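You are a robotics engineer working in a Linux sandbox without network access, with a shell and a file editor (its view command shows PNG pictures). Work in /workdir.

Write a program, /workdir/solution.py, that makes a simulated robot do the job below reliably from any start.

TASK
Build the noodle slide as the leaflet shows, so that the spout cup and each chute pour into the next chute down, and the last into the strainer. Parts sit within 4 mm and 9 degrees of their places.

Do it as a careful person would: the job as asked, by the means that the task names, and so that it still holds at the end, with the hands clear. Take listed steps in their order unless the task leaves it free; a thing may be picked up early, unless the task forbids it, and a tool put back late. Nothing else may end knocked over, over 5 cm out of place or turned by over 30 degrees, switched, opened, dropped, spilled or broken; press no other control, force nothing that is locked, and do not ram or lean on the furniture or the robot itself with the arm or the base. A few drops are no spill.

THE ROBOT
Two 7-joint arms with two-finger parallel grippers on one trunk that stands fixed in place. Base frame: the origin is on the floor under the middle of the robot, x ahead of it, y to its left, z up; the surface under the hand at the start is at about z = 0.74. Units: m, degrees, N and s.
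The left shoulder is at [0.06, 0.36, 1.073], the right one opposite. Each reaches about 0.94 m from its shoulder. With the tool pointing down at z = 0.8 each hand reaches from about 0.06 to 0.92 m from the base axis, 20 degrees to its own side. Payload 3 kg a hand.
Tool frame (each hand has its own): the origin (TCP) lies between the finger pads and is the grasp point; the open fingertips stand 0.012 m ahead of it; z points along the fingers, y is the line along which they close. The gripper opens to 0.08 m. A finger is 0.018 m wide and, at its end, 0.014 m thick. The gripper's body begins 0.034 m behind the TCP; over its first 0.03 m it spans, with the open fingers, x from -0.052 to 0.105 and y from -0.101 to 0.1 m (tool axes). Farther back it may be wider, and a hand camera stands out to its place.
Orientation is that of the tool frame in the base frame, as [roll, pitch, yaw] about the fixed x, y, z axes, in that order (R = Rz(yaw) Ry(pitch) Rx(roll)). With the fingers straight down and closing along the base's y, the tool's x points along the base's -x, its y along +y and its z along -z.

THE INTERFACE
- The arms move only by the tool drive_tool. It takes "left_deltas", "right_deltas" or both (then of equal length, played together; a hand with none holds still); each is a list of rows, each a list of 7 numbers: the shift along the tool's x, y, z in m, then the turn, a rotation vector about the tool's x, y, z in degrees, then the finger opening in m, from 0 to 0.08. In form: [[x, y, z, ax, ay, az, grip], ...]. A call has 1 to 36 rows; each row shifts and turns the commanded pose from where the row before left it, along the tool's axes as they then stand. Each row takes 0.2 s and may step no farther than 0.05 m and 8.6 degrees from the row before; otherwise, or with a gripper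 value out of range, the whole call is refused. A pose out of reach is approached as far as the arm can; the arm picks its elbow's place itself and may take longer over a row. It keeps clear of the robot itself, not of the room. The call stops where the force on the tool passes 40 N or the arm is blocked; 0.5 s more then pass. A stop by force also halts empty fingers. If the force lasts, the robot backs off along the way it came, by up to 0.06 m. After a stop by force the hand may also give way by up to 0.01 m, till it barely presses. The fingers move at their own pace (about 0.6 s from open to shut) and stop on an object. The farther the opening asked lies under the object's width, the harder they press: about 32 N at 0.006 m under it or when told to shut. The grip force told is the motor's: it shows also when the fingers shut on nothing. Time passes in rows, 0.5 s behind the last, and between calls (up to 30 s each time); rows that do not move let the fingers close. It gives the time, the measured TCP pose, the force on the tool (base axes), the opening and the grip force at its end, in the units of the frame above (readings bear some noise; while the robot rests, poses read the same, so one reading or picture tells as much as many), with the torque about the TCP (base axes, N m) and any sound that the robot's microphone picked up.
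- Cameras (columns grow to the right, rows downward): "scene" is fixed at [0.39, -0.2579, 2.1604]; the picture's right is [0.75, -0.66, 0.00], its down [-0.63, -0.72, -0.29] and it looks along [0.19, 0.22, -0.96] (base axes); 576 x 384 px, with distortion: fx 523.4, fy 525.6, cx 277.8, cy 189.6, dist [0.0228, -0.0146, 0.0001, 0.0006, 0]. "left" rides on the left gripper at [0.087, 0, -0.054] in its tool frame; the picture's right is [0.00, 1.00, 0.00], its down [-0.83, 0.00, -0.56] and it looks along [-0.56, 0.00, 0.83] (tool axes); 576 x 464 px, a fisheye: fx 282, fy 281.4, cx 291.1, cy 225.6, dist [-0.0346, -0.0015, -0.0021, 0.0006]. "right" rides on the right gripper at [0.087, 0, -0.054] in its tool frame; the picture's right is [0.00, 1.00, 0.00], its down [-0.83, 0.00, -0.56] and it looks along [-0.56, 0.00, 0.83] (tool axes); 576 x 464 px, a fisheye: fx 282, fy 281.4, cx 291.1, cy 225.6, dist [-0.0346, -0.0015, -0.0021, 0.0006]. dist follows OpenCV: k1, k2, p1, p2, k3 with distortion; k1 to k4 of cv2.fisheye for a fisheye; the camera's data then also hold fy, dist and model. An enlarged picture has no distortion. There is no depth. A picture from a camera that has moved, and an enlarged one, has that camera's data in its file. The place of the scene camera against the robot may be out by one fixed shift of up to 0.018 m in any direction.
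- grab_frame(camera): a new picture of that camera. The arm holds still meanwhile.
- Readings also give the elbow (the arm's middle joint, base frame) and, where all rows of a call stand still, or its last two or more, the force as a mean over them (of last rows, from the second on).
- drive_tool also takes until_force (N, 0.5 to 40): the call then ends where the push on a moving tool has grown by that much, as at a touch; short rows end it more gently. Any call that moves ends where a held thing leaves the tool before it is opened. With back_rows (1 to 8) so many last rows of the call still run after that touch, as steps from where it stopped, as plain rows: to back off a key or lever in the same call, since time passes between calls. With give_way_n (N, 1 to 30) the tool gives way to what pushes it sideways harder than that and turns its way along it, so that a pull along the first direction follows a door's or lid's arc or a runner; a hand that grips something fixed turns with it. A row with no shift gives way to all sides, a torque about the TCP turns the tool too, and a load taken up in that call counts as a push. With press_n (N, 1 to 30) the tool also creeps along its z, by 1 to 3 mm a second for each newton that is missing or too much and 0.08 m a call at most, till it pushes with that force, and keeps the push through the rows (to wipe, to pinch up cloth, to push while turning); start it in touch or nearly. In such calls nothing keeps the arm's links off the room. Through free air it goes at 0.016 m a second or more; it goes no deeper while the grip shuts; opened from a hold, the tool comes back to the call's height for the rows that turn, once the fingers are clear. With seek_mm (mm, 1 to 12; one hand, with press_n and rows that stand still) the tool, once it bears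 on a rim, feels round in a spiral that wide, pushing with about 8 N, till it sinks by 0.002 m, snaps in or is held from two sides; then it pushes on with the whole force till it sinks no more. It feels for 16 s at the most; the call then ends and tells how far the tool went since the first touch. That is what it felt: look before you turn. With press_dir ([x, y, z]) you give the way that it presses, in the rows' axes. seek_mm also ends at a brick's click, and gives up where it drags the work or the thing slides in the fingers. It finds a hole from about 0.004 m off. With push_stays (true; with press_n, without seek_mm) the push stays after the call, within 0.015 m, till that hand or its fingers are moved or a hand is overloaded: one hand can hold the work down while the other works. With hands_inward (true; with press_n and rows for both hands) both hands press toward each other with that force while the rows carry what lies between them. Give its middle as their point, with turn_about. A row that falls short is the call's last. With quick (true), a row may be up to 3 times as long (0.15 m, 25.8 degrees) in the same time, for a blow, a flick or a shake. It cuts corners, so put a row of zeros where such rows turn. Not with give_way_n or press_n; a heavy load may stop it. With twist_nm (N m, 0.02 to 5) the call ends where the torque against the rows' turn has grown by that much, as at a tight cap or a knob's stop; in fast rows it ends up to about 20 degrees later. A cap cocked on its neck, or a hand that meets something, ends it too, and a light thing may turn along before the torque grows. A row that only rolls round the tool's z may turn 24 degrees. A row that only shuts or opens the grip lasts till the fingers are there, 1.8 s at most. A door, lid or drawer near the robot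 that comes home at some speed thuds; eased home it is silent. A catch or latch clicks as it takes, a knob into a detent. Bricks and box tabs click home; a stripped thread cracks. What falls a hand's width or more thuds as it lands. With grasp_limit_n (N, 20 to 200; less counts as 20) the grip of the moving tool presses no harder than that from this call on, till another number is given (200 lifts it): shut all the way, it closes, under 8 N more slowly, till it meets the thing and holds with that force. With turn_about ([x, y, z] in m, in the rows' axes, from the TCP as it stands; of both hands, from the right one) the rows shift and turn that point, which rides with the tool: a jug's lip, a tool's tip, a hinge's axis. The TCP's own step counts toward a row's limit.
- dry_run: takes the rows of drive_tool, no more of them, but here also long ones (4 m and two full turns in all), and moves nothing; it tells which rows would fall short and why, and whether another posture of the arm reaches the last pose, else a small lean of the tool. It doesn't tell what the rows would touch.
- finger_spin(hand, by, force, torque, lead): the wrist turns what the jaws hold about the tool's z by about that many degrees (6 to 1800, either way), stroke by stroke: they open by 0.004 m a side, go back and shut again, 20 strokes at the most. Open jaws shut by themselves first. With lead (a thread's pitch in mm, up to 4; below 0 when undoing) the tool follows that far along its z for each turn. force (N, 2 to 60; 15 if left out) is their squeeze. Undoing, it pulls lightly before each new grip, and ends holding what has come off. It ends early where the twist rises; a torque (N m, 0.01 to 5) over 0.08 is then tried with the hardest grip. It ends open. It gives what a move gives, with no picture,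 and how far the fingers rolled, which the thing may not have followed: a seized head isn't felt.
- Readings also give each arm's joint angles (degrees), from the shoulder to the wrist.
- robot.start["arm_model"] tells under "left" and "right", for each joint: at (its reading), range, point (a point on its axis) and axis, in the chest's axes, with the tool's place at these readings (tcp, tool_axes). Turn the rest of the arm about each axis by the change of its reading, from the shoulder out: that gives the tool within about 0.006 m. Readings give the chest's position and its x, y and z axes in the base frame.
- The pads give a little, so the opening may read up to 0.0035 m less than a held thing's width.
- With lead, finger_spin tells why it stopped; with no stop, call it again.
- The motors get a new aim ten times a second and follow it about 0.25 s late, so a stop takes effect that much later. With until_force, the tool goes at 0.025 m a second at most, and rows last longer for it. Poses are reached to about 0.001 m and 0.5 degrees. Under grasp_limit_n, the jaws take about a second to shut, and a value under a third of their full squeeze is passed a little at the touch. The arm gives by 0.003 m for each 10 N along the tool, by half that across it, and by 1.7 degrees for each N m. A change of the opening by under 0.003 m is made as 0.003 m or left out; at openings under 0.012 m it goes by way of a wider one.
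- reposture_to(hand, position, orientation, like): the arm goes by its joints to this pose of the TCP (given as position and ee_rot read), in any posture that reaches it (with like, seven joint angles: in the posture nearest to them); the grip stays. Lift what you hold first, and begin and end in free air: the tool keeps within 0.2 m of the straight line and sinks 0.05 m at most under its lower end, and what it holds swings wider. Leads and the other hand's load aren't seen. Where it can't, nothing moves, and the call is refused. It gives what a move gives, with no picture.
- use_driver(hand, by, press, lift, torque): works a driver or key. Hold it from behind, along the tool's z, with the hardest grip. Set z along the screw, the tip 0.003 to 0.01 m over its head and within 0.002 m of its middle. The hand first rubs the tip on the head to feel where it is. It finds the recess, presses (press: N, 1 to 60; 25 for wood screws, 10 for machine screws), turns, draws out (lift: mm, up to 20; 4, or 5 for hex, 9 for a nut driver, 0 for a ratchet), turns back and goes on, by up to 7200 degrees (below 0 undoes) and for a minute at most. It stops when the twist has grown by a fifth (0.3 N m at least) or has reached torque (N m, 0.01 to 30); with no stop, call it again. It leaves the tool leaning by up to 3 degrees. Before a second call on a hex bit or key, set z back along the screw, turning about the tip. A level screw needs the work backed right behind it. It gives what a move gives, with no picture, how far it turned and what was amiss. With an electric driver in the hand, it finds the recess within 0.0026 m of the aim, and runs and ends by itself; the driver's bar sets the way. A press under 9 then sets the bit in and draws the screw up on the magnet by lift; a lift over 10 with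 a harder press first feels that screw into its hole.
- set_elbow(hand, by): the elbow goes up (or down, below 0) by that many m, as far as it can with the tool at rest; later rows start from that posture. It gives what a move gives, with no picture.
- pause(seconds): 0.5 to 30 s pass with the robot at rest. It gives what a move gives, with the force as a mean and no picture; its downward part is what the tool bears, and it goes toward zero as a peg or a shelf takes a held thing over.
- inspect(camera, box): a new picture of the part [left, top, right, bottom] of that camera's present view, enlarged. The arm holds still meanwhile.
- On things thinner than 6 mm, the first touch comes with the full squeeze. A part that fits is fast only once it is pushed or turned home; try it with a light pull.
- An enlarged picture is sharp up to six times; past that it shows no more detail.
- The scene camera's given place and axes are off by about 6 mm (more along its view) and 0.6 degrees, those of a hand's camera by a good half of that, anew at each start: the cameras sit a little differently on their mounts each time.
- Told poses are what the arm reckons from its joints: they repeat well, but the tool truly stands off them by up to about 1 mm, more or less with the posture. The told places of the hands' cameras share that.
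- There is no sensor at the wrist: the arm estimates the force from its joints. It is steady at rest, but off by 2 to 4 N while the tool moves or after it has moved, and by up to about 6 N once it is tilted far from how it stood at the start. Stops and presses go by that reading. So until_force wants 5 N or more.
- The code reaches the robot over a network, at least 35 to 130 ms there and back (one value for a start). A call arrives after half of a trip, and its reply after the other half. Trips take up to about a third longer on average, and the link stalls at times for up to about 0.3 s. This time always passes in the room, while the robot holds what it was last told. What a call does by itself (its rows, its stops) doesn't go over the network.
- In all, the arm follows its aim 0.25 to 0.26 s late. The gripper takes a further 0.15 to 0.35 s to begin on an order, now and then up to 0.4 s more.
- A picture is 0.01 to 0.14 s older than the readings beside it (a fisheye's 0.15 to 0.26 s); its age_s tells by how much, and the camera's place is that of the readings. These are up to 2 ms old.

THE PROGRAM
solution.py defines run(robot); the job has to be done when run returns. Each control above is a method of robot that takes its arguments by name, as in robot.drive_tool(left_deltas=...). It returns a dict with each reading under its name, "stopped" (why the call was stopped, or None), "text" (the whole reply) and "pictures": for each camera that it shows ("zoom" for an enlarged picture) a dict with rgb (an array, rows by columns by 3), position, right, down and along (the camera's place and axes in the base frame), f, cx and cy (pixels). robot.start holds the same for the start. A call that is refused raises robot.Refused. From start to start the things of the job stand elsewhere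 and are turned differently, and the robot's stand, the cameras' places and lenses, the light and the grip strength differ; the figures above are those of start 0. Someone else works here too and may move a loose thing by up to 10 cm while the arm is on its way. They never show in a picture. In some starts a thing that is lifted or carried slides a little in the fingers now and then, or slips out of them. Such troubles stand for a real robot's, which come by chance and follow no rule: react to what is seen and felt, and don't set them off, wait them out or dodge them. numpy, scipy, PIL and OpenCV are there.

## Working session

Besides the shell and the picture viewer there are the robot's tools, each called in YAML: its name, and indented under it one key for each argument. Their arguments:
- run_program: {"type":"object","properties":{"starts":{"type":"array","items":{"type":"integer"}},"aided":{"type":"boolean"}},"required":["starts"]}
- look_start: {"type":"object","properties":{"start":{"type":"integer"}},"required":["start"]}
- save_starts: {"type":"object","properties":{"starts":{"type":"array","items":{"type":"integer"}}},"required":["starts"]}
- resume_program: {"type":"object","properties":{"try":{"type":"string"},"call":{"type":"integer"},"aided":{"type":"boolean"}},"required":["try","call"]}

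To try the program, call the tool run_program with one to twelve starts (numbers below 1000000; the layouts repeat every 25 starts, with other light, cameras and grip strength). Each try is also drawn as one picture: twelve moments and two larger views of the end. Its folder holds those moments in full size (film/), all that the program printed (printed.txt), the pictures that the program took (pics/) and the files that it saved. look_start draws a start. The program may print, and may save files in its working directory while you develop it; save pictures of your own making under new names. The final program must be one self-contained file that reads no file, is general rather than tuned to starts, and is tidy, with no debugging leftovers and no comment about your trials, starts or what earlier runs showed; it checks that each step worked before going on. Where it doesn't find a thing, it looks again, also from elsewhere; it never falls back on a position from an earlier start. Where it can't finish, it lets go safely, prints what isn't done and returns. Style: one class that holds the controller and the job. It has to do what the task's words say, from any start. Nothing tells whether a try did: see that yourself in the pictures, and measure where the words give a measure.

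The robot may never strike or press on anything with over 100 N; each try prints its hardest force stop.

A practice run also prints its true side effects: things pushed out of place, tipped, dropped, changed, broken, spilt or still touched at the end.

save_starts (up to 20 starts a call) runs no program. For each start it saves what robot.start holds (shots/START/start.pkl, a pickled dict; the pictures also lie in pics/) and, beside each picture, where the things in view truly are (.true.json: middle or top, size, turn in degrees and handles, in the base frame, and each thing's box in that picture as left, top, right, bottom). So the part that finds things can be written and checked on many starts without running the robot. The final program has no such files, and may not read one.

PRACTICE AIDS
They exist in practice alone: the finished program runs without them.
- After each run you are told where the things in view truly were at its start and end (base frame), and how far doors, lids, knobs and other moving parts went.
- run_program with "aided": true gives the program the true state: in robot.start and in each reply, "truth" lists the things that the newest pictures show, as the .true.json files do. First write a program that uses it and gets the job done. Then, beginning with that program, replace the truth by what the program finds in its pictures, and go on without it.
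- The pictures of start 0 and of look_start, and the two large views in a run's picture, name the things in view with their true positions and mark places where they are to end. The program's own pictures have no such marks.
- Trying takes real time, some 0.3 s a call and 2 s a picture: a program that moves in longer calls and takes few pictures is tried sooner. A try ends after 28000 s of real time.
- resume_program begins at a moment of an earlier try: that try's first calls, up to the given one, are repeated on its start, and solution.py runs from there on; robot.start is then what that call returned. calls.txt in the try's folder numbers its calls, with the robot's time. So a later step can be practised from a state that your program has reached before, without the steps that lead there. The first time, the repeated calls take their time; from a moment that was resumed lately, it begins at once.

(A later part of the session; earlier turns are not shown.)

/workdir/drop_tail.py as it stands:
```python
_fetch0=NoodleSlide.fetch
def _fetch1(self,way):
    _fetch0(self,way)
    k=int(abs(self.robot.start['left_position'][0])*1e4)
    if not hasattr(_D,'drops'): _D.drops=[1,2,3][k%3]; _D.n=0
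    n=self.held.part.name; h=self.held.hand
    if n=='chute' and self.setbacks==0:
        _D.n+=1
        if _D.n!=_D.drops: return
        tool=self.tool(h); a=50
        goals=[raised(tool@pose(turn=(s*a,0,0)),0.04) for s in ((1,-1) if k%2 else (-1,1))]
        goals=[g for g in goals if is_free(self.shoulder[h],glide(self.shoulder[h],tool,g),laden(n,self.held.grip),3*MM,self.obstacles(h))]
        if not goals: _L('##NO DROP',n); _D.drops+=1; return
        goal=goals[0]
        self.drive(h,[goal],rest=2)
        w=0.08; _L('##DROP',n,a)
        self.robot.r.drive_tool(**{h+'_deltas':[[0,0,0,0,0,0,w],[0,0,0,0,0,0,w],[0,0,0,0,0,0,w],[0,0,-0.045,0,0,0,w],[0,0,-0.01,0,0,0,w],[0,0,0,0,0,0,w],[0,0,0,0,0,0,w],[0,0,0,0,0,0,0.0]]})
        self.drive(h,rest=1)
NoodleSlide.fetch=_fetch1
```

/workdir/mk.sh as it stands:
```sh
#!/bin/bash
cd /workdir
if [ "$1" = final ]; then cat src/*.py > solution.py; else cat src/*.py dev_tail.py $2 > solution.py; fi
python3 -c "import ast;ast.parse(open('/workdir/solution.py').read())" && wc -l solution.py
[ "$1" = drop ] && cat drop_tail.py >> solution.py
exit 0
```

```bash
cd /workdir; for r in 454 457 466; do echo $r; awk '/##DROP/{f=1} f' runs/059_start$r/log.txt | grep " fetch w\| lower " | head -6 | sed 's/  */ /g' | cut -c1-100; done; rm -rf src_old11; cp -r src src_old11; ./mk.sh final; awk 'length>120' solution.py; grep -c "truth\|pickle\|open(" solution.py; tail -n 4 solution.py; cp solution.py final_v2.py
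```

```text
454
 156 341.5 404 fetch w 2.5 err [0. 0.4 0.6] yaw 0.2 lean 0.5/0 cpu 0.3
 160 352.9 418 lower twist 0 gap -0.2 err [-0.8 -0.3 1.6] yaw 0.4 lean 0.2/2 cpu 0.0
 172 389.1 448 fetch w 45.0 err [ 0.3 -0.3 0. ] yaw 0.0 lean 0.1/0 cpu 0.3
 176 395.6 456 lower twist 0 gap -1.6 err [-1.3 -0. 3.1] yaw -1.0 lean 0.0/3 cpu 0.0
 184 410.3 470 fetch w 11.2 err [-0.3 0.3 0.6] yaw -0.8 lean 0.2/0 cpu 0.3
 188 420.2 481 lower twist 0 gap 0.1 err [0.1 0.4 0. ] yaw -1.0 lean 0.0/0 cpu 0.0
457
 144 312.4 361 fetch w 45.1 err [ 0.6 -0.3 34.4] yaw 0.5 lean 26.7/26 cpu 0.4
 148 319.8 370 lower twist 0 gap -0.8 err [ 0. -0.5 2.2] yaw -0.4 lean 0.1/0 cpu 0.0
 158 345.9 394 fetch w 44.9 err [ 0.2 0.6 -0.4] yaw -0.3 lean 0.1/0 cpu 0.3
 163 357.6 406 lower twist 0 gap 1.1 err [ 1.1 0.3 -0.2] yaw 0.1 lean 0.0/0 cpu 0.0
 170 372.2 419 fetch w 11.4 err [ 0.9 -0.3 -0.4] yaw 1.6 lean 0.2/0 cpu 0.3
 174 379.9 428 lower twist 0 gap 0.6 err [ 0.2 0.2 -0. ] yaw 0.3 lean 0.0/0 cpu 0.0
466
 151 329.1 384 fetch w 2.4 err [ 0.2 -0.2 0.1] yaw 0.2 lean 0.1/0 cpu 0.3
 156 339.1 396 lower twist 0 gap 1.6 err [-1.2 0.5 0.4] yaw -0.4 lean 0.2/2 cpu 0.0
 166 367.5 422 fetch w 44.6 err [0.2 0.2 0.2] yaw -0.2 lean 0.2/0 cpu 0.3
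 170 374.6 430 lower twist 0 gap 0.3 err [ 0.3 -0.5 0.2] yaw 0.7 lean 0.0/0 cpu 0.0
 177 387.4 443 fetch w 11.0 err [ 0.4 -0.1 0.9] yaw -0.1 lean 0.1/0 cpu 0.3
 181 395.3 452 lower twist 0 gap 1.2 err [-0.1 -0.1 -0.2] yaw -0.4 lean 0.0/0 cpu 0.0
1787 solution.py
0


def run(robot):
    NoodleSlide(robot).run()
```

run_program:
  starts: [2001,2002,2004,2006,2010,2014]

```text
start 2001: the program ran to its end; ended at 435 s after 201 calls; force stops 0; side effects: none; picture: runs/060_start2001/film.png
truly, at the start (base frame, m): noodle basin middle [0.758, 0.061, 0.756], turned -91.0 degrees; shortest pillar middle [0.747, 0.532, 0.769], turned -5.0 degrees; short pillar middle [0.691, 0.537, 0.793], turned -5.0 degrees; tall pillar middle [0.636, 0.542, 0.818], turned -5.0 degrees; tallest pillar middle [0.58, 0.547, 0.836], turned -5.0 degrees; bamboo chute middle [0.641, 0.32, 0.77], turned -5.0 degrees; bamboo chute middle [0.648, 0.395, 0.77], turned -5.0 degrees; bamboo chute middle [0.655, 0.471, 0.77], turned -5.0 degrees; spout cup middle [0.88, -0.243, 0.771], turned -5.0 degrees; spout cup lid middle [0.708, -0.258, 0.756], turned 152.0 degrees; water pump middle [0.793, -0.251, 0.771], turned 161.0 degrees; noodle strainer middle [0.694, -0.151, 0.764], turned -126.0 degrees; relish dish middle [0.59, -0.14, 0.757], turned -159.0 degrees; relish dish middle [0.62, -0.262, 0.757], turned -34.0 degrees; cream tray middle [0.653, 0.425, 0.747], turned -5.0 degrees; blue tray middle [0.695, -0.22, 0.747], turned -90.0 degrees
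truly, at the end (base frame, m): noodle basin middle [0.623, 0.058, 0.756], turned -91.0 degrees; shortest pillar middle [0.547, 0.021, 0.777], turned -90.0 degrees; short pillar middle [0.63, -0.032, 0.801], turned -91.0 degrees; tall pillar middle [0.689, 0.052, 0.826], turned -91.0 degrees; tallest pillar middle [0.69, 0.162, 0.844], turned -91.0 degrees; bamboo chute middle [0.547, 0.019, 0.813], turned 90.0 degrees; bamboo chute middle [0.631, -0.032, 0.862], turned 179.0 degrees; bamboo chute middle [0.689, 0.053, 0.911], turned -91.0 degrees; spout cup middle [0.69, 0.149, 0.953], turned -92.0 degrees; spout cup lid middle [0.691, 0.162, 0.989], turned 30.0 degrees; water pump middle [0.629, 0.168, 0.779], turned 90.0 degrees; noodle strainer middle [0.56, 0.118, 0.766], turned 138.0 degrees; relish dish middle [0.636, 0.095, 0.777], turned 144.0 degrees; relish dish middle [0.618, 0.032, 0.777], turned 51.0 degrees; cream tray middle [0.653, 0.425, 0.747], turned -5.0 degrees; blue tray middle [0.695, -0.22, 0.747], turned -90.0 degrees
Trouble: the grip has to be planned anew.
The noodle slide is built.

start 2002: the program ran to its end; ended at 446 s after 217 calls; force stops 0; side effects: none; picture: runs/060_start2002/film.png
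truly, at the start (base frame, m): noodle basin middle [0.767, 0.013, 0.756], turned -87.0 degrees; shortest pillar middle [0.729, 0.473, 0.769], turned 3.0 degrees; short pillar middle [0.674, 0.471, 0.793], turned 3.0 degrees; tall pillar middle [0.618, 0.468, 0.818], turned 3.0 degrees; tallest pillar middle [0.562, 0.466, 0.836], turned 3.0 degrees; bamboo chute middle [0.654, 0.249, 0.77], turned 3.0 degrees; bamboo chute middle [0.65, 0.325, 0.77], turned 3.0 degrees; bamboo chute middle [0.647, 0.401, 0.77], turned 3.0 degrees; spout cup middle [0.819, -0.221, 0.775], turned -52.0 degrees; spout cup lid middle [0.726, -0.326, 0.756], turned 91.0 degrees; water pump middle [0.816, -0.342, 0.771], turned -56.0 degrees; noodle strainer middle [0.65, -0.212, 0.764], turned -27.0 degrees; relish dish middle [0.567, -0.231, 0.757], turned 93.0 degrees; relish dish middle [0.616, -0.322, 0.757], turned -177.0 degrees; blue tray middle [0.695, -0.27, 0.747], turned -90.0 degrees; cream tray middle [0.651, 0.355, 0.747], turned 3.0 degrees
truly, at the end (base frame, m): noodle basin middle [0.632, 0.012, 0.756], turned -88.0 degrees; shortest pillar middle [0.559, -0.03, 0.777], turned -88.0 degrees; short pillar middle [0.644, -0.078, 0.801], turned -88.0 degrees; tall pillar middle [0.698, 0.01, 0.826], turned -88.0 degrees; tallest pillar middle [0.694, 0.12, 0.844], turned 2.0 degrees; bamboo chute middle [0.559, -0.032, 0.813], turned 92.0 degrees; bamboo chute middle [0.645, -0.078, 0.862], turned -178.0 degrees; bamboo chute middle [0.698, 0.011, 0.911], turned -88.0 degrees; spout cup middle [0.695, 0.107, 0.953], turned -87.0 degrees; spout cup lid middle [0.695, 0.12, 0.989], turned -8.0 degrees; water pump middle [0.632, 0.122, 0.779], turned -90.0 degrees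; noodle strainer middle [0.566, 0.067, 0.766], turned -125.0 degrees; relish dish middle [0.642, 0.05, 0.777], turned 87.0 degrees; relish dish middle [0.629, -0.015, 0.777], turned -164.0 degrees; blue tray middle [0.695, -0.27, 0.747], turned -90.0 degrees; cream tray middle [0.651, 0.355, 0.747], turned 3.0 degrees
Trouble: the strainer slipped out of the fingers.
The noodle slide is built.

start 2004: the program ran to its end; ended at 420 s after 207 calls; force stops 0; side effects: none; picture: runs/060_start2004/film.png
truly, at the start (base frame, m): noodle basin middle [0.741, -0.074, 0.756], turned -87.0 degrees; shortest pillar middle [0.739, 0.365, 0.769], turned 0.0 degrees; short pillar middle [0.683, 0.365, 0.793], turned 0.0 degrees; tall pillar middle [0.627, 0.365, 0.818], turned 0.0 degrees; tallest pillar middle [0.571, 0.365, 0.836], turned 0.0 degrees; bamboo chute middle [0.653, 0.144, 0.77], turned 0.0 degrees; bamboo chute middle [0.653, 0.22, 0.77], turned 0.0 degrees; bamboo chute middle [0.653, 0.296, 0.77], turned 0.0 degrees; spout cup middle [0.799, -0.323, 0.775], turned 168.0 degrees; spout cup lid middle [0.661, -0.446, 0.756], turned -95.0 degrees; water pump middle [0.769, -0.454, 0.771], turned 103.0 degrees; noodle strainer middle [0.673, -0.288, 0.764], turned 113.0 degrees; relish dish middle [0.595, -0.325, 0.757], turned -180.0 degrees; relish dish middle [0.595, -0.415, 0.757], turned 180.0 degrees; cream tray middle [0.655, 0.25, 0.747], turned 0.0 degrees; blue tray middle [0.695, -0.37, 0.747], turned -90.0 degrees
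truly, at the end (base frame, m): noodle basin middle [0.643, -0.074, 0.756], turned -87.0 degrees; shortest pillar middle [0.57, -0.116, 0.777], turned -87.0 degrees; short pillar middle [0.656, -0.163, 0.801], turned -177.0 degrees; tall pillar middle [0.709, -0.076, 0.826], turned -176.0 degrees; tallest pillar middle [0.704, 0.035, 0.844], turned 3.0 degrees; bamboo chute middle [0.57, -0.117, 0.813], turned 93.0 degrees; bamboo chute middle [0.657, -0.163, 0.862], turned -177.0 degrees; bamboo chute middle [0.709, -0.074, 0.911], turned -88.0 degrees; spout cup middle [0.705, 0.022, 0.953], turned -86.0 degrees; spout cup lid middle [0.704, 0.034, 0.989], turned 111.0 degrees; water pump middle [0.642, 0.036, 0.779], turned -179.0 degrees; noodle strainer middle [0.576, -0.02, 0.766], turned 30.0 degrees; relish dish middle [0.653, -0.035, 0.777], turned -170.0 degrees; relish dish middle [0.641, -0.1, 0.777], turned 174.0 degrees; blue tray middle [0.695, -0.37, 0.747], turned -90.0 degrees; cream tray middle [0.655, 0.25, 0.747], turned 0.0 degrees
The noodle slide is built.

start 2006: the program ran to its end; ended at 701 s after 321 calls; force stops 0; side effects: none; picture: runs/060_start2006/film.png
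truly, at the start (base frame, m): noodle basin middle [0.791, -0.022, 0.756], turned -167.0 degrees; shortest pillar middle [0.793, 0.407, 0.769], turned 0.0 degrees; short pillar middle [0.737, 0.407, 0.793], turned 0.0 degrees; tall pillar middle [0.681, 0.407, 0.818], turned 0.0 degrees; tallest pillar middle [0.625, 0.407, 0.836], turned 0.0 degrees; bamboo chute middle [0.708, 0.186, 0.77], turned 0.0 degrees; bamboo chute middle [0.707, 0.262, 0.77], turned 0.0 degrees; bamboo chute middle [0.707, 0.338, 0.77], turned 0.0 degrees; spout cup middle [0.934, -0.348, 0.771], turned 84.0 degrees; spout cup lid middle [0.73, -0.44, 0.756], turned -179.0 degrees; water pump middle [0.939, -0.443, 0.768], turned 55.0 degrees; noodle strainer middle [0.762, -0.36, 0.764], turned -98.0 degrees; relish dish middle [0.646, -0.307, 0.757], turned 10.0 degrees; relish dish middle [0.607, -0.447, 0.757], turned -59.0 degrees; cream tray middle [0.709, 0.292, 0.747], turned 0.0 degrees; blue tray middle [0.734, -0.385, 0.747], turned -89.0 degrees
truly, at the end (base frame, m): noodle basin middle [0.64, -0.072, 0.756], turned 107.0 degrees; shortest pillar middle [0.701, -0.014, 0.777], turned -163.0 degrees; short pillar middle [0.606, 0.011, 0.801], turned -163.0 degrees; tall pillar middle [0.576, -0.087, 0.826], turned -164.0 degrees; tallest pillar middle [0.608, -0.192, 0.844], turned 18.0 degrees; bamboo chute middle [0.7, -0.013, 0.813], turned -73.0 degrees; bamboo chute middle [0.605, 0.011, 0.862], turned 17.0 degrees; bamboo chute middle [0.577, -0.089, 0.911], turned 106.0 degrees; spout cup middle [0.604, -0.18, 0.953], turned 108.0 degrees; spout cup lid middle [0.609, -0.192, 0.989], turned -65.0 degrees; water pump middle [0.669, -0.178, 0.779], turned 107.0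 degrees; noodle strainer middle [0.717, -0.109, 0.766], turned -119.0 degrees; relish dish middle [0.641, -0.113, 0.777], turned 137.0 degrees; relish dish middle [0.637, -0.046, 0.777], turned -86.0 degrees; cream tray middle [0.709, 0.292, 0.747], turned 0.0 degrees; blue tray middle [0.734, -0.385, 0.747], turned -89.0 degrees
Trouble: the basin didn't slide along.
Trouble: the way down has to be planned anew.
Trouble: the strainer didn't sink into its place.
Trouble: the way down has to be planned anew.
Trouble: the grip has to be planned anew.
Trouble: the way down has to be planned anew.
Trouble: the tallest pillar didn't sink into its place.
Trouble: the left hand has no free way.
The noodle slide is built.

start 2010: the program ran to its end; ended at 589 s after 266 calls; force stops 0; side effects: none; picture: runs/060_start2010/film.png
truly, at the start (base frame, m): noodle basin middle [0.796, -0.132, 0.756], turned 178.0 degrees; shortest pillar middle [0.789, 0.33, 0.769], turned 1.0 degrees; short pillar middle [0.733, 0.329, 0.793], turned 1.0 degrees; tall pillar middle [0.677, 0.329, 0.818], turned 1.0 degrees; tallest pillar middle [0.621, 0.328, 0.836], turned 1.0 degrees; bamboo chute middle [0.706, 0.108, 0.77], turned 1.0 degrees; bamboo chute middle [0.705, 0.184, 0.77], turned 1.0 degrees; bamboo chute middle [0.704, 0.26, 0.77], turned 1.0 degrees; spout cup middle [0.85, -0.423, 0.775], turned 142.0 degrees; spout cup lid middle [0.728, -0.463, 0.756], turned 164.0 degrees; water pump middle [0.934, -0.512, 0.768], turned -4.0 degrees; noodle strainer middle [0.729, -0.368, 0.764], turned -101.0 degrees; relish dish middle [0.619, -0.395, 0.757], turned -170.0 degrees; relish dish middle [0.657, -0.475, 0.757], turned 76.0 degrees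; cream tray middle [0.706, 0.214, 0.747], turned 1.0 degrees; tea towel middle [0.945, 0.283, 0.757], its own corners [[0.984, 0.411, 0.741], [0.956, 0.318, 0.741], [0.836, 0.191, 0.741], [1.049, 0.227, 0.741]], 30% lying open
truly, at the end (base frame, m): noodle basin middle [0.716, -0.094, 0.756], turned 178.0 degrees; shortest pillar middle [0.681, -0.018, 0.777], turned 178.0 degrees; short pillar middle [0.626, -0.098, 0.801], turned 177.0 degrees; tall pillar middle [0.708, -0.16, 0.826], turned 178.0 degrees; tallest pillar middle [0.818, -0.165, 0.844], turned -3.0 degrees; bamboo chute middle [0.68, -0.018, 0.813], turned -2.0 degrees; bamboo chute middle [0.625, -0.1, 0.862], turned 88.0 degrees; bamboo chute middle [0.71, -0.159, 0.911], turned 178.0 degrees; spout cup middle [0.806, -0.163, 0.953], turned 176.0 degrees; spout cup lid middle [0.818, -0.165, 0.989], turned -59.0 degrees; water pump middle [0.825, -0.103, 0.779], turned 177.0 degrees; noodle strainer middle [0.777, -0.033, 0.766], turned -165.0 degrees; relish dish middle [0.752, -0.107, 0.777], turned 149.0 degrees; relish dish middle [0.689, -0.09, 0.777], turned -110.0 degrees; cream tray middle [0.706, 0.214, 0.747], turned 1.0 degrees; blue tray middle [0.748, -0.411, 0.747], turned -106.0 degrees
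Trouble: the spout cup isn't where it was.
Trouble: the spout cup didn't sink into its place.
The noodle slide is built.

start 2014: the program ran to its end; ended at 411 s after 196 calls; force stops 0; side effects: none; picture: runs/060_start2014/film.png
truly, at the start (base frame, m): noodle basin middle [0.835, -0.036, 0.756], turned -94.0 degrees; shortest pillar middle [0.785, 0.424, 0.769], turned -2.0 degrees; short pillar middle [0.729, 0.426, 0.793], turned -2.0 degrees; tall pillar middle [0.673, 0.428, 0.818], turned -2.0 degrees; tallest pillar middle [0.617, 0.43, 0.836], turned -2.0 degrees; bamboo chute middle [0.691, 0.206, 0.77], turned -2.0 degrees; bamboo chute middle [0.694, 0.282, 0.77], turned -2.0 degrees; bamboo chute middle [0.697, 0.358, 0.77], turned -2.0 degrees; spout cup middle [0.845, -0.273, 0.775], turned -90.0 degrees; spout cup lid middle [0.716, -0.396, 0.756], turned -74.0 degrees; water pump middle [0.832, -0.373, 0.771], turned 172.0 degrees; noodle strainer middle [0.72, -0.284, 0.764], turned -92.0 degrees; relish dish middle [0.645, -0.275, 0.757], turned 180.0 degrees; relish dish middle [0.645, -0.365, 0.757], turned 180.0 degrees; cream tray middle [0.697, 0.312, 0.747], turned -2.0 degrees; blue tray middle [0.745, -0.32, 0.747], turned -90.0 degrees
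truly, at the end (base frame, m): noodle basin middle [0.681, -0.037, 0.756], turned -94.0 degrees; shortest pillar middle [0.604, -0.069, 0.777], turned -94.0 degrees; short pillar middle [0.682, -0.127, 0.801], turned 175.0 degrees; tall pillar middle [0.747, -0.047, 0.826], turned 176.0 degrees; tallest pillar middle [0.755, 0.063, 0.844], turned -4.0 degrees; bamboo chute middle [0.604, -0.071, 0.813], turned 86.0 degrees; bamboo chute middle [0.684, -0.127, 0.862], turned 176.0 degrees; bamboo chute middle [0.747, -0.046, 0.911], turned -94.0 degrees; spout cup middle [0.754, 0.051, 0.953], turned -96.0 degrees; spout cup lid middle [0.755, 0.064, 0.989], turned 69.0 degrees; water pump middle [0.694, 0.073, 0.779], turned 173.0 degrees; noodle strainer middle [0.622, 0.026, 0.766], turned 177.0 degrees; relish dish middle [0.696, 0.001, 0.777], turned 127.0 degrees; relish dish middle [0.675, -0.062, 0.777], turned 116.0 degrees; cream tray middle [0.697, 0.312, 0.747], turned -2.0 degrees; blue tray middle [0.745, -0.32, 0.747], turned -90.0 degrees
The noodle slide is built.
```

```bash
cd /workdir; cmp solution.py final_v2.py && echo same; cat ends.txt | tail -5; sed -n 1,80p measure_ends.py; ls tries 2>/dev/null | tail; ls
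```

```text
same
1017 .649 .012 .756 -98 | .569 -.015 .777 -98 | .644 -.078 .801 -98 | .714 -.002 .826 -98 | .73 .107 .844 -8 | .569 -.017 .813 82 | .646 -.079 .862 172 | .714 0 .911 -99 | .728 .095 .953 -98 | .73 .107 .989 39 | .669 .12 .779 -101 | .594 .079 .766 131 | .666 .048 .777 -162 | .642 -.013 .777 -68
1020 .689 -.065 .756 -94 | - | .691 -.155 .801 176 | .755 -.074 .826 177 | .762 .035 .844 87 | .612 -.1 .813 87 | .693 -.155 .862 176 | .755 -.072 .911 -94 | .762 .022 .953 -91 | .762 .035 .989 28 | .701 .044 .779 -93 | .629 -.003 .766 168 | .703 -.029 .777 87 | .683 -.091 .777 -166
1007 .641 .068 .756 -88 | .568 .027 .777 -87 | .653 -.021 .801 -87 | .708 .066 .826 -88 | .703 .176 .844 -89 | .569 .025 .813 93 | .655 -.021 .862 -178 | .707 .068 .911 -88 | .704 .163 .953 -87 | .704 .175 .989 75 | .641 .178 .779 -90 | .575 .124 .766 166 | .652 .106 .777 172 | .638 .042 .777 -150
1019 .671 -.038 .756 172 | .644 .042 .777 -98 | .58 -.033 .801 -98 | .657 -.103 .826 -98 | .765 -.118 .844 -98 | .642 .042 .813 -8 | .58 -.035 .862 82 | .658 -.103 .911 172 | .753 -.116 .953 171 | .765 -.118 .989 80 | .779 -.057 .779 -12 | .737 .017 .766 81 | .706 -.055 .777 -46 | .646 -.03 .777 97
1023 .682 -.036 .756 166 | .664 .045 .777 -104 | .593 -.023 .801 -104 | .661 -.1 .826 -104 | .768 -.126 .844 166 | .663 .046 .813 -14 | .592 -.024 .862 76 | .663 -.1 .911 166 | .756 -.123 .953 167 | .768 -.126 .989 116 | .788 -.067 .779 -104 | .754 .011 .766 -10 | .716 -.057 .777 173 | .658 -.027 .777 76
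import numpy as np, importlib.util
sp=importlib.util.spec_from_file_location('s','solution.py'); S=importlib.util.module_from_spec(sp); sp.loader.exec_module(S)
names=['shortest pillar','short pillar','tall pillar','tallest pillar','chute','chute','chute','spout cup','lid','pump','strainer','dish','dish']
for line in open('ends.txt'):
    n,rest=line.split(None,1); rows=[list(map(float,r.split())) if r.strip()!='-' else None for r in rest.split('|')]
    b=S.upright((*rows[0][:2],0.74),rows[0][3]); out=[]
    for name,seat in S.STEPS:
        want=b@seat; mid=S.middle_of(name,want); per=S.KINDS[name].period or (90 if name=='pump' else 0)
        c=[r for r,m in zip(rows[1:],names) if m==name and r]
        if not c: print(n,name,'not listed'); continue
        r=min(c,key=lambda r:S.length(r[:3]-mid))
        out.append((S.length(r[:3]-mid)*1e3,abs(S.wrap(r[3]-S.yaw_of(want),per)) if per else 0,name))
    d=max(out); a=max(out,key=lambda o:o[1])
    print(n,len(out),'parts; worst place %.1f mm (%s), worst turn %.0f deg (%s)'%(d[0],d[2],a[1],a[2]))
C.pkl
H0.pkl
H1.pkl
R_held.npy
R_held.pkl
R_seated.npy
R_seated.pkl
X1.pkl
X2.pkl
body.py
colours.py
dev_tail.py
devlib.py
dims.py
drop_tail.py
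e1.py
e10.py
e11.py
e12.py
e13.py
e14.py
e15.py
e16.py
e17.py
e18.py
e2.py
e3.py
e4.py
e5.py
e6.py
e7.py
e8.py
e9.py
ed.py
ends.txt
exp.py
final_v1.py
final_v2.py
fit1.py
fit2.py
inj_tail.py
lg.sh
lib0.py
measure_ends.py
mk.sh
montage.py
p1.py
pics
r1.txt
r2.txt
r3.txt
refit.py
runs
shots
showstore.py
solution.py
src
src_old10
src_old11
src_old7
src_old8
src_old9
start0
t1.py
t10.py
t11.py
t12.py
t13.py
t14.py
t15.py
t16.py
t17.py
t18.py
t19.py
t2.py
t20.py
t21.py
t22.py
t23.py
t24.py
t25.py
t26.py
t27.py
t28.py
t29.py
t3.py
t30.py
t31.py
t32.py
t33.py
t34.py
t35.py
t36.py
t37.py
t38.py
t39.py
t4.py
t40.py
t41.py
t42.py
t43.py
t44.py
t45.py
t46.py
t47.py
t48.py
t49.py
t5.py
t50.py
t51.py
t52.py
t53.py
t54.py
t55.py
t56.py
t57.py
t58.py
t59.py
t6.py
t60.py
t61.py
t62.py
t63.py
t7.py
t8.py
t8b.py
t8c.py
t9.py
tools.py
tplan.py
tplan0.py
truths.py
v
vw.py
```

run_program:
  starts: [2003,2011,2012,2017,2018,2021]

```text
start 2003: the program ran to its end; ended at 444 s after 206 calls; force stops 0; side effects: none; picture: runs/061_start2003/film.png
truly, at the start (base frame, m): noodle basin middle [0.827, -0.001, 0.756], turned -10.0 degrees; shortest pillar middle [0.789, 0.465, 0.769], turned 0.0 degrees; short pillar middle [0.733, 0.465, 0.793], turned 0.0 degrees; tall pillar middle [0.677, 0.465, 0.818], turned 0.0 degrees; tallest pillar middle [0.621, 0.465, 0.836], turned 0.0 degrees; bamboo chute middle [0.703, 0.244, 0.77], turned 0.0 degrees; bamboo chute middle [0.703, 0.32, 0.77], turned 0.0 degrees; bamboo chute middle [0.703, 0.396, 0.77], turned 0.0 degrees; spout cup middle [0.853, -0.244, 0.775], turned 54.0 degrees; spout cup lid middle [0.736, -0.323, 0.756], turned 177.0 degrees; water pump middle [0.811, -0.351, 0.771], turned 150.0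 degrees; noodle strainer middle [0.745, -0.246, 0.764], turned 79.0 degrees; relish dish middle [0.654, -0.237, 0.757], turned 122.0 degrees; relish dish middle [0.655, -0.313, 0.757], turned 107.0 degrees; blue tray middle [0.744, -0.268, 0.747], turned -93.0 degrees; cream tray middle [0.705, 0.35, 0.747], turned 0.0 degrees
truly, at the end (base frame, m): noodle basin middle [0.738, 0.043, 0.756], turned 18.0 degrees; shortest pillar middle [0.797, -0.016, 0.777], turned -72.0 degrees; short pillar middle [0.821, 0.079, 0.801], turned -162.0 degrees; tall pillar middle [0.721, 0.107, 0.826], turned 19.0 degrees; tallest pillar middle [0.617, 0.073, 0.844], turned 19.0 degrees; bamboo chute middle [0.798, -0.015, 0.813], turned -162.0 degrees; bamboo chute middle [0.821, 0.081, 0.862], turned -72.0 degrees; bamboo chute middle [0.72, 0.107, 0.911], turned 19.0 degrees; spout cup middle [0.629, 0.077, 0.953], turned 21.0 degrees; spout cup lid middle [0.617, 0.073, 0.989], turned 177.0 degrees; water pump middle [0.632, 0.012, 0.779], turned -165.0 degrees; noodle strainer middle [0.702, -0.036, 0.766], turned 178.0 degrees; relish dish middle [0.697, 0.043, 0.777], turned -4.0 degrees; relish dish middle [0.764, 0.048, 0.777], turned -159.0 degrees; cream tray middle [0.705, 0.35, 0.747], turned 0.0 degrees; blue tray middle [0.744, -0.268, 0.747], turned -93.0 degrees
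Trouble: the shortest pillar isn't where it was.
The noodle slide is built.

start 2011: the program ran to its end; ended at 543 s after 248 calls; force stops 0; side effects: none; picture: runs/061_start2011/film.png
truly, at the start (base frame, m): noodle basin middle [0.785, -0.08, 0.756], turned -90.0 degrees; shortest pillar middle [0.798, 0.36, 0.769], turned -3.0 degrees; short pillar middle [0.742, 0.363, 0.793], turned -3.0 degrees; tall pillar middle [0.686, 0.366, 0.818], turned -3.0 degrees; tallest pillar middle [0.63, 0.37, 0.836], turned -3.0 degrees; bamboo chute middle [0.665, 0.147, 0.77], turned -5.0 degrees; bamboo chute middle [0.704, 0.22, 0.77], turned -3.0 degrees; bamboo chute middle [0.708, 0.296, 0.77], turned -3.0 degrees; spout cup middle [0.932, -0.296, 0.771], turned 64.0 degrees; spout cup lid middle [0.74, -0.425, 0.756], turned 180.0 degrees; water pump middle [0.923, -0.463, 0.768], turned 128.0 degrees; noodle strainer middle [0.761, -0.313, 0.764], turned 35.0 degrees; relish dish middle [0.652, -0.356, 0.757], turned 52.0 degrees; relish dish middle [0.636, -0.453, 0.757], turned -117.0 degrees; cream tray middle [0.707, 0.25, 0.747], turned -3.0 degrees; blue tray middle [0.745, -0.37, 0.747], turned -90.0 degrees
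truly, at the end (base frame, m): noodle basin middle [0.682, -0.08, 0.756], turned -90.0 degrees; short pillar middle [0.689, -0.17, 0.801], turned -180.0 degrees; tall pillar middle [0.748, -0.085, 0.826], turned -179.0 degrees; tallest pillar middle [0.748, 0.025, 0.844], turned -91.0 degrees; bamboo chute middle [0.606, -0.12, 0.813], turned 90.0 degrees; bamboo chute middle [0.691, -0.17, 0.862], turned 180.0 degrees; bamboo chute middle [0.748, -0.083, 0.911], turned -90.0 degrees; spout cup middle [0.748, 0.012, 0.953], turned -91.0 degrees; spout cup lid middle [0.748, 0.025, 0.989], turned 80.0 degrees; water pump middle [0.686, 0.03, 0.779], turned 177.0 degrees; noodle strainer middle [0.618, -0.021, 0.766], turned 45.0 degrees; relish dish middle [0.695, -0.042, 0.777], turned 70.0 degrees; relish dish middle [0.678, -0.105, 0.777], turned -152.0 degrees; cream tray middle [0.707, 0.25, 0.747], turned -3.0 degrees; blue tray middle [0.745, -0.37, 0.747], turned -90.0 degrees; yellow t-shirt middle [0.935, -0.608, 0.772], its own corners (two of the hem, then the upper outer ends) [[0.929, -0.529, 0.741], [0.938, -0.602, 0.741], [0.836, -0.657, 0.741], [1.011, -0.554, 0.741]], the middle of its top edge [0.911, -0.692, 0.745], 20% lying open
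Trouble: the way down has to be planned anew.
The noodle slide is built.

start 2012: the program ran to its end; ended at 450 s after 210 calls; force stops 0; side effects: none; picture: runs/061_start2012/film.png
truly, at the start (base frame, m): noodle basin middle [0.752, 0.081, 0.756], turned -94.0 degrees; shortest pillar middle [0.728, 0.536, 0.769], turned 3.0 degrees; short pillar middle [0.672, 0.533, 0.793], turned 3.0 degrees; tall pillar middle [0.616, 0.529, 0.818], turned 3.0 degrees; tallest pillar middle [0.56, 0.526, 0.836], turned 3.0 degrees; bamboo chute middle [0.655, 0.31, 0.77], turned 3.0 degrees; bamboo chute middle [0.651, 0.386, 0.77], turned 3.0 degrees; bamboo chute middle [0.646, 0.462, 0.77], turned 3.0 degrees; spout cup middle [0.804, -0.179, 0.775], turned 58.0 degrees; spout cup lid middle [0.699, -0.294, 0.756], turned -176.0 degrees; water pump middle [0.796, -0.275, 0.771], turned 85.0 degrees; noodle strainer middle [0.674, -0.16, 0.764], turned -12.0 degrees; relish dish middle [0.597, -0.201, 0.757], turned -176.0 degrees; relish dish middle [0.602, -0.312, 0.757], turned -139.0 degrees; blue tray middle [0.7, -0.239, 0.747], turned -86.0 degrees; cream tray middle [0.651, 0.416, 0.747], turned 3.0 degrees
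truly, at the end (base frame, m): noodle basin middle [0.632, 0.041, 0.756], turned -94.0 degrees; shortest pillar middle [0.555, 0.008, 0.777], turned -94.0 degrees; short pillar middle [0.634, -0.049, 0.801], turned -94.0 degrees; tall pillar middle [0.698, 0.031, 0.826], turned -93.0 degrees; tallest pillar middle [0.706, 0.141, 0.844], turned -94.0 degrees; bamboo chute middle [0.554, 0.007, 0.813], turned 86.0 degrees; bamboo chute middle [0.635, -0.049, 0.862], turned 176.0 degrees; bamboo chute middle [0.698, 0.033, 0.911], turned -94.0 degrees; spout cup middle [0.706, 0.128, 0.953], turned -94.0 degrees; spout cup lid middle [0.706, 0.141, 0.989], turned 49.0 degrees; water pump middle [0.644, 0.151, 0.779], turned -4.0 degrees; noodle strainer middle [0.573, 0.104, 0.766], turned -92.0 degrees; relish dish middle [0.646, 0.079, 0.777], turned 88.0 degrees; relish dish middle [0.627, 0.015, 0.777], turned -61.0 degrees; cream tray middle [0.651, 0.416, 0.747], turned 3.0 degrees; blue tray middle [0.7, -0.239, 0.747], turned -86.0 degrees
Trouble: the grip has to be planned anew.
The noodle slide is built.

start 2017: the program ran to its end; ended at 429 s after 213 calls; force stops 0; side effects: none; picture: runs/061_start2017/film.png
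truly, at the start (base frame, m): noodle basin middle [0.778, 0.028, 0.756], turned -99.0 degrees; shortest pillar middle [0.745, 0.479, 0.769], turned -2.0 degrees; short pillar middle [0.689, 0.482, 0.793], turned -2.0 degrees; tall pillar middle [0.633, 0.484, 0.818], turned -2.0 degrees; tallest pillar middle [0.577, 0.487, 0.836], turned -2.0 degrees; bamboo chute middle [0.612, 0.273, 0.77], turned -1.0 degrees; bamboo chute middle [0.653, 0.338, 0.77], turned -2.0 degrees; bamboo chute middle [0.623, 0.413, 0.77], turned -10.0 degrees; spout cup middle [0.889, -0.229, 0.771], turned -90.0 degrees; spout cup lid middle [0.687, -0.329, 0.756], turned 179.0 degrees; water pump middle [0.805, -0.353, 0.771], turned -122.0 degrees; noodle strainer middle [0.727, -0.202, 0.764], turned 64.0 degrees; relish dish middle [0.581, -0.191, 0.757], turned -61.0 degrees; relish dish middle [0.592, -0.317, 0.757], turned 179.0 degrees; blue tray middle [0.693, -0.274, 0.747], turned -91.0 degrees; cream tray middle [0.656, 0.368, 0.747], turned -2.0 degrees
truly, at the end (base frame, m): noodle basin middle [0.65, 0.008, 0.756], turned -99.0 degrees; shortest pillar middle [0.57, -0.019, 0.777], turned -99.0 degrees; short pillar middle [0.644, -0.083, 0.801], turned -99.0 degrees; tall pillar middle [0.714, -0.007, 0.826], turned -98.0 degrees; tallest pillar middle [0.731, 0.102, 0.844], turned -9.0 degrees; bamboo chute middle [0.569, -0.021, 0.813], turned 81.0 degrees; bamboo chute middle [0.646, -0.083, 0.862], turned 171.0 degrees; bamboo chute middle [0.714, -0.006, 0.911], turned -99.0 degrees; spout cup middle [0.729, 0.09, 0.953], turned -98.0 degrees; spout cup lid middle [0.732, 0.102, 0.989], turned 71.0 degrees; water pump middle [0.67, 0.116, 0.779], turned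 -9.0 degrees; noodle strainer middle [0.595, 0.076, 0.766], turned -37.0 degrees; relish dish middle [0.667, 0.044, 0.777], turned 54.0 degrees; relish dish middle [0.642, -0.018, 0.777], turned -102.0 degrees; blue tray middle [0.693, -0.274, 0.747], turned -91.0 degrees; cream tray middle [0.656, 0.368, 0.747], turned -2.0 degrees
Trouble: the grip has to be planned anew.
The noodle slide is built.

start 2018: the program ran to its end; ended at 444 s after 198 calls; force stops 0; side effects: none; picture: runs/061_start2018/film.png
truly, at the start (base frame, m): noodle basin middle [0.805, 0.025, 0.756], turned 167.0 degrees; shortest pillar middle [0.784, 0.456, 0.769], turned -1.0 degrees; short pillar middle [0.728, 0.457, 0.793], turned -1.0 degrees; tall pillar middle [0.672, 0.458, 0.818], turned -1.0 degrees; tallest pillar middle [0.616, 0.459, 0.836], turned -1.0 degrees; bamboo chute middle [0.694, 0.237, 0.77], turned -1.0 degrees; bamboo chute middle [0.695, 0.313, 0.77], turned -1.0 degrees; bamboo chute middle [0.697, 0.389, 0.77], turned -1.0 degrees; spout cup middle [0.94, -0.25, 0.771], turned 113.0 degrees; spout cup lid middle [0.762, -0.376, 0.756], turned 30.0 degrees; water pump middle [0.814, -0.267, 0.771], turned 70.0 degrees; noodle strainer middle [0.74, -0.275, 0.764], turned 180.0 degrees; relish dish middle [0.62, -0.246, 0.757], turned -58.0 degrees; relish dish middle [0.664, -0.394, 0.757], turned 49.0 degrees; cream tray middle [0.698, 0.343, 0.747], turned -1.0 degrees; blue tray middle [0.745, -0.32, 0.747], turned -90.0 degrees
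truly, at the end (base frame, m): noodle basin middle [0.696, -0.021, 0.756], turned 108.0 degrees; shortest pillar middle [0.756, 0.039, 0.777], turned -162.0 degrees; short pillar middle [0.661, 0.062, 0.801], turned -162.0 degrees; tall pillar middle [0.632, -0.037, 0.826], turned -161.0 degrees; tallest pillar middle [0.667, -0.141, 0.844], turned 109.0 degrees; bamboo chute middle [0.755, 0.04, 0.813], turned -72.0 degrees; bamboo chute middle [0.659, 0.061, 0.862], turned 19.0 degrees; bamboo chute middle [0.633, -0.038, 0.911], turned 108.0 degrees; spout cup middle [0.663, -0.129, 0.953], turned 106.0 degrees; spout cup lid middle [0.668, -0.141, 0.989], turned 127.0 degrees; water pump middle [0.727, -0.127, 0.779], turned -164.0 degrees; noodle strainer middle [0.775, -0.056, 0.766], turned 36.0 degrees; relish dish middle [0.697, -0.061, 0.777], turned -90.0 degrees; relish dish middle [0.692, 0.005, 0.777], turned 6.0 degrees; cream tray middle [0.698, 0.343, 0.747], turned -1.0 degrees; blue tray middle [0.745, -0.322, 0.747], turned -90.0 degrees
Trouble: the grip has to be planned anew.
The noodle slide is built.

start 2021: the program ran to its end; ended at 461 s after 209 calls; force stops 0; side effects: none; picture: runs/061_start2021/film.png
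truly, at the start (base frame, m): noodle basin middle [0.805, 0.024, 0.756], turned -92.0 degrees; shortest pillar middle [0.789, 0.465, 0.769], turned 0.0 degrees; short pillar middle [0.733, 0.465, 0.793], turned 0.0 degrees; tall pillar middle [0.677, 0.465, 0.818], turned 0.0 degrees; tallest pillar middle [0.621, 0.465, 0.836], turned 0.0 degrees; bamboo chute middle [0.703, 0.244, 0.77], turned 0.0 degrees; bamboo chute middle [0.659, 0.324, 0.77], turned 1.0 degrees; bamboo chute middle [0.683, 0.396, 0.77], turned -171.0 degrees; spout cup middle [0.911, -0.198, 0.771], turned 107.0 degrees; spout cup lid middle [0.74, -0.325, 0.756], turned 180.0 degrees; water pump middle [0.858, -0.352, 0.771], turned 137.0 degrees; noodle strainer middle [0.769, -0.242, 0.764], turned -121.0 degrees; relish dish middle [0.669, -0.183, 0.757], turned 109.0 degrees; relish dish middle [0.645, -0.315, 0.757], turned 180.0 degrees; blue tray middle [0.745, -0.27, 0.747], turned -90.0 degrees; cream tray middle [0.705, 0.35, 0.747], turned 0.0 degrees
truly, at the end (base frame, m): noodle basin middle [0.691, 0.024, 0.756], turned -92.0 degrees; shortest pillar middle [0.614, -0.011, 0.777], turned -92.0 degrees; short pillar middle [0.695, -0.067, 0.801], turned 178.0 degrees; tall pillar middle [0.757, 0.016, 0.826], turned 178.0 degrees; tallest pillar middle [0.761, 0.126, 0.844], turned -2.0 degrees; bamboo chute middle [0.614, -0.013, 0.813], turned 88.0 degrees; bamboo chute middle [0.697, -0.067, 0.862], turned 178.0 degrees; bamboo chute middle [0.757, 0.018, 0.911], turned -92.0 degrees; spout cup middle [0.761, 0.113, 0.953], turned -91.0 degrees; spout cup lid middle [0.761, 0.126, 0.989], turned -34.0 degrees; water pump middle [0.7, 0.134, 0.779], turned 177.0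 degrees; noodle strainer middle [0.629, 0.085, 0.766], turned -29.0 degrees; relish dish middle [0.705, 0.062, 0.777], turned -140.0 degrees; relish dish middle [0.686, -0.002, 0.777], turned 148.0 degrees; cream tray middle [0.705, 0.35, 0.747], turned 0.0 degrees; blue tray middle [0.745, -0.27, 0.747], turned -90.0 degrees
The noodle slide is built.
```

```bash
cd /workdir; ls runs | tail -14; ls runs/060_start2001; cat > ends2.txt <<'E'
2003 .738 .043 .756 18 | .797 -.016 .777 -72 | .821 .079 .801 -162 | .721 .107 .826 19 | .617 .073 .844 19 | .798 -.015 .813 -162 | .821 .081 .862 -72 | .72 .107 .911 19 | .629 .077 .953 21 | .617 .073 .989 177 | .632 .012 .779 -165 | .702 -.036 .766 178 | .697 .043 .777 -4 | .764 .048 .777 -159
2011 .682 -.08 .756 -90 | - | .689 -.17 .801 -180 | .748 -.085 .826 -179 | .748 .025 .844 -91 | .606 -.12 .813 90 | .691 -.17 .862 180 | .748 -.083 .911 -90 | .748 .012 .953 -91 | .748 .025 .989 80 | .686 .03 .779 177 | .618 -.021 .766 45 | .695 -.042 .777 70 | .678 -.105 .777 -152
2012 .632 .041 .756 -94 | .555 .008 .777 -94 | .634 -.049 .801 -94 | .698 .031 .826 -93 | .706 .141 .844 -94 | .554 .007 .813 86 | .635 -.049 .862 176 | .698 .033 .911 -94 | .706 .128 .953 -94 | .706 .141 .989 49 | .644 .151 .779 -4 | .573 .104 .766 -92 | .646 .079 .777 88 | .627 .015 .777 -61
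2017 .65 .008 .756 -99 | .57 -.019 .777 -99 | .644 -.083 .801 -99 | .714 -.007 .826 -98 | .731 .102 .844 -9 | .569 -.021 .813 81 | .646 -.083 .862 171 | .714 -.006 .911 -99 | .729 .09 .953 -98 | .732 .102 .989 71 | .67 .116 .779 -9 | .595 .076 .766 -37 | .667 .044 .777 54 | .642 -.018 .777 -102
2018 .696 -.021 .756 108 | .756 .039 .777 -162 | .661 .062 .801 -162 | .632 -.037 .826 -161 | .667 -.141 .844 109 | .755 .04 .813 -72 | .659 .061 .862 19 | .633 -.038 .911 108 | .663 -.129 .953 106 | .668 -.141 .989 127 | .727 -.127 .779 -164 | .775 -.056 .766 36 | .697 -.061 .777 -90 | .692 .005 .777 6
2021 .691 .024 .756 -92 | .614 -.011 .777 -92 | .695 -.067 .801 178 | .757 .016 .826 178 | .761 .126 .844 -2 | .614 -.013 .813 88 | .697 -.067 .862 178 | .757 .018 .911 -92 | .761 .113 .953 -91 | .761 .126 .989 -34 | .7 .134 .779 177 | .629 .085 .766 -29 | .705 .062 .777 -140 | .686 -.002 .777 148
E
sed 's/ends.txt/ends2.txt/' measure_ends.py > measure_ends2.py; python3 measure_ends2.py; for d in runs/060_* runs/061_*; do echo "== $d"; cat $d/printed.txt; done
```

```text
059_start457
059_start466
060_start2001
060_start2002
060_start2004
060_start2006
060_start2010
060_start2014
061_start2003
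061_start2011
061_start2012
061_start2017
061_start2018
061_start2021
calls.txt
film
film.png
pics
printed.txt
solution.py
2003 13 parts; worst place 1.3 mm (chute), worst turn 3 deg (pump)
2011 shortest pillar not listed
2011 12 parts; worst place 1.3 mm (short pillar), worst turn 3 deg (pump)
2012 13 parts; worst place 2.0 mm (spout cup), worst turn 1 deg (tall pillar)
2017 13 parts; worst place 1.9 mm (chute), worst turn 1 deg (tall pillar)
2018 13 parts; worst place 2.2 mm (lid), worst turn 2 deg (pump)
2021 13 parts; worst place 1.5 mm (spout cup), worst turn 1 deg (pump)
== runs/060_start2001
Trouble: the grip has to be planned anew.
The noodle slide is built.
== runs/060_start2002
Trouble: the strainer slipped out of the fingers.
The noodle slide is built.
== runs/060_start2004
The noodle slide is built.
== runs/060_start2006
Trouble: the basin didn't slide along.
Trouble: the way down has to be planned anew.
Trouble: the strainer didn't sink into its place.
Trouble: the way down has to be planned anew.
Trouble: the grip has to be planned anew.
Trouble: the way down has to be planned anew.
Trouble: the tallest pillar didn't sink into its place.
Trouble: the left hand has no free way.
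The noodle slide is built.
== runs/060_start2010
Trouble: the spout cup isn't where it was.
Trouble: the spout cup didn't sink into its place.
The noodle slide is built.
== runs/060_start2014
The noodle slide is built.
== runs/061_start2003
Trouble: the shortest pillar isn't where it was.
The noodle slide is built.
== runs/061_start2011
Trouble: the way down has to be planned anew.
The noodle slide is built.
== runs/061_start2012
Trouble: the grip has to be planned anew.
The noodle slide is built.
== runs/061_start2017
Trouble: the grip has to be planned anew.
The noodle slide is built.
== runs/061_start2018
Trouble: the grip has to be planned anew.
The noodle slide is built.
== runs/061_start2021
The noodle slide is built.
```

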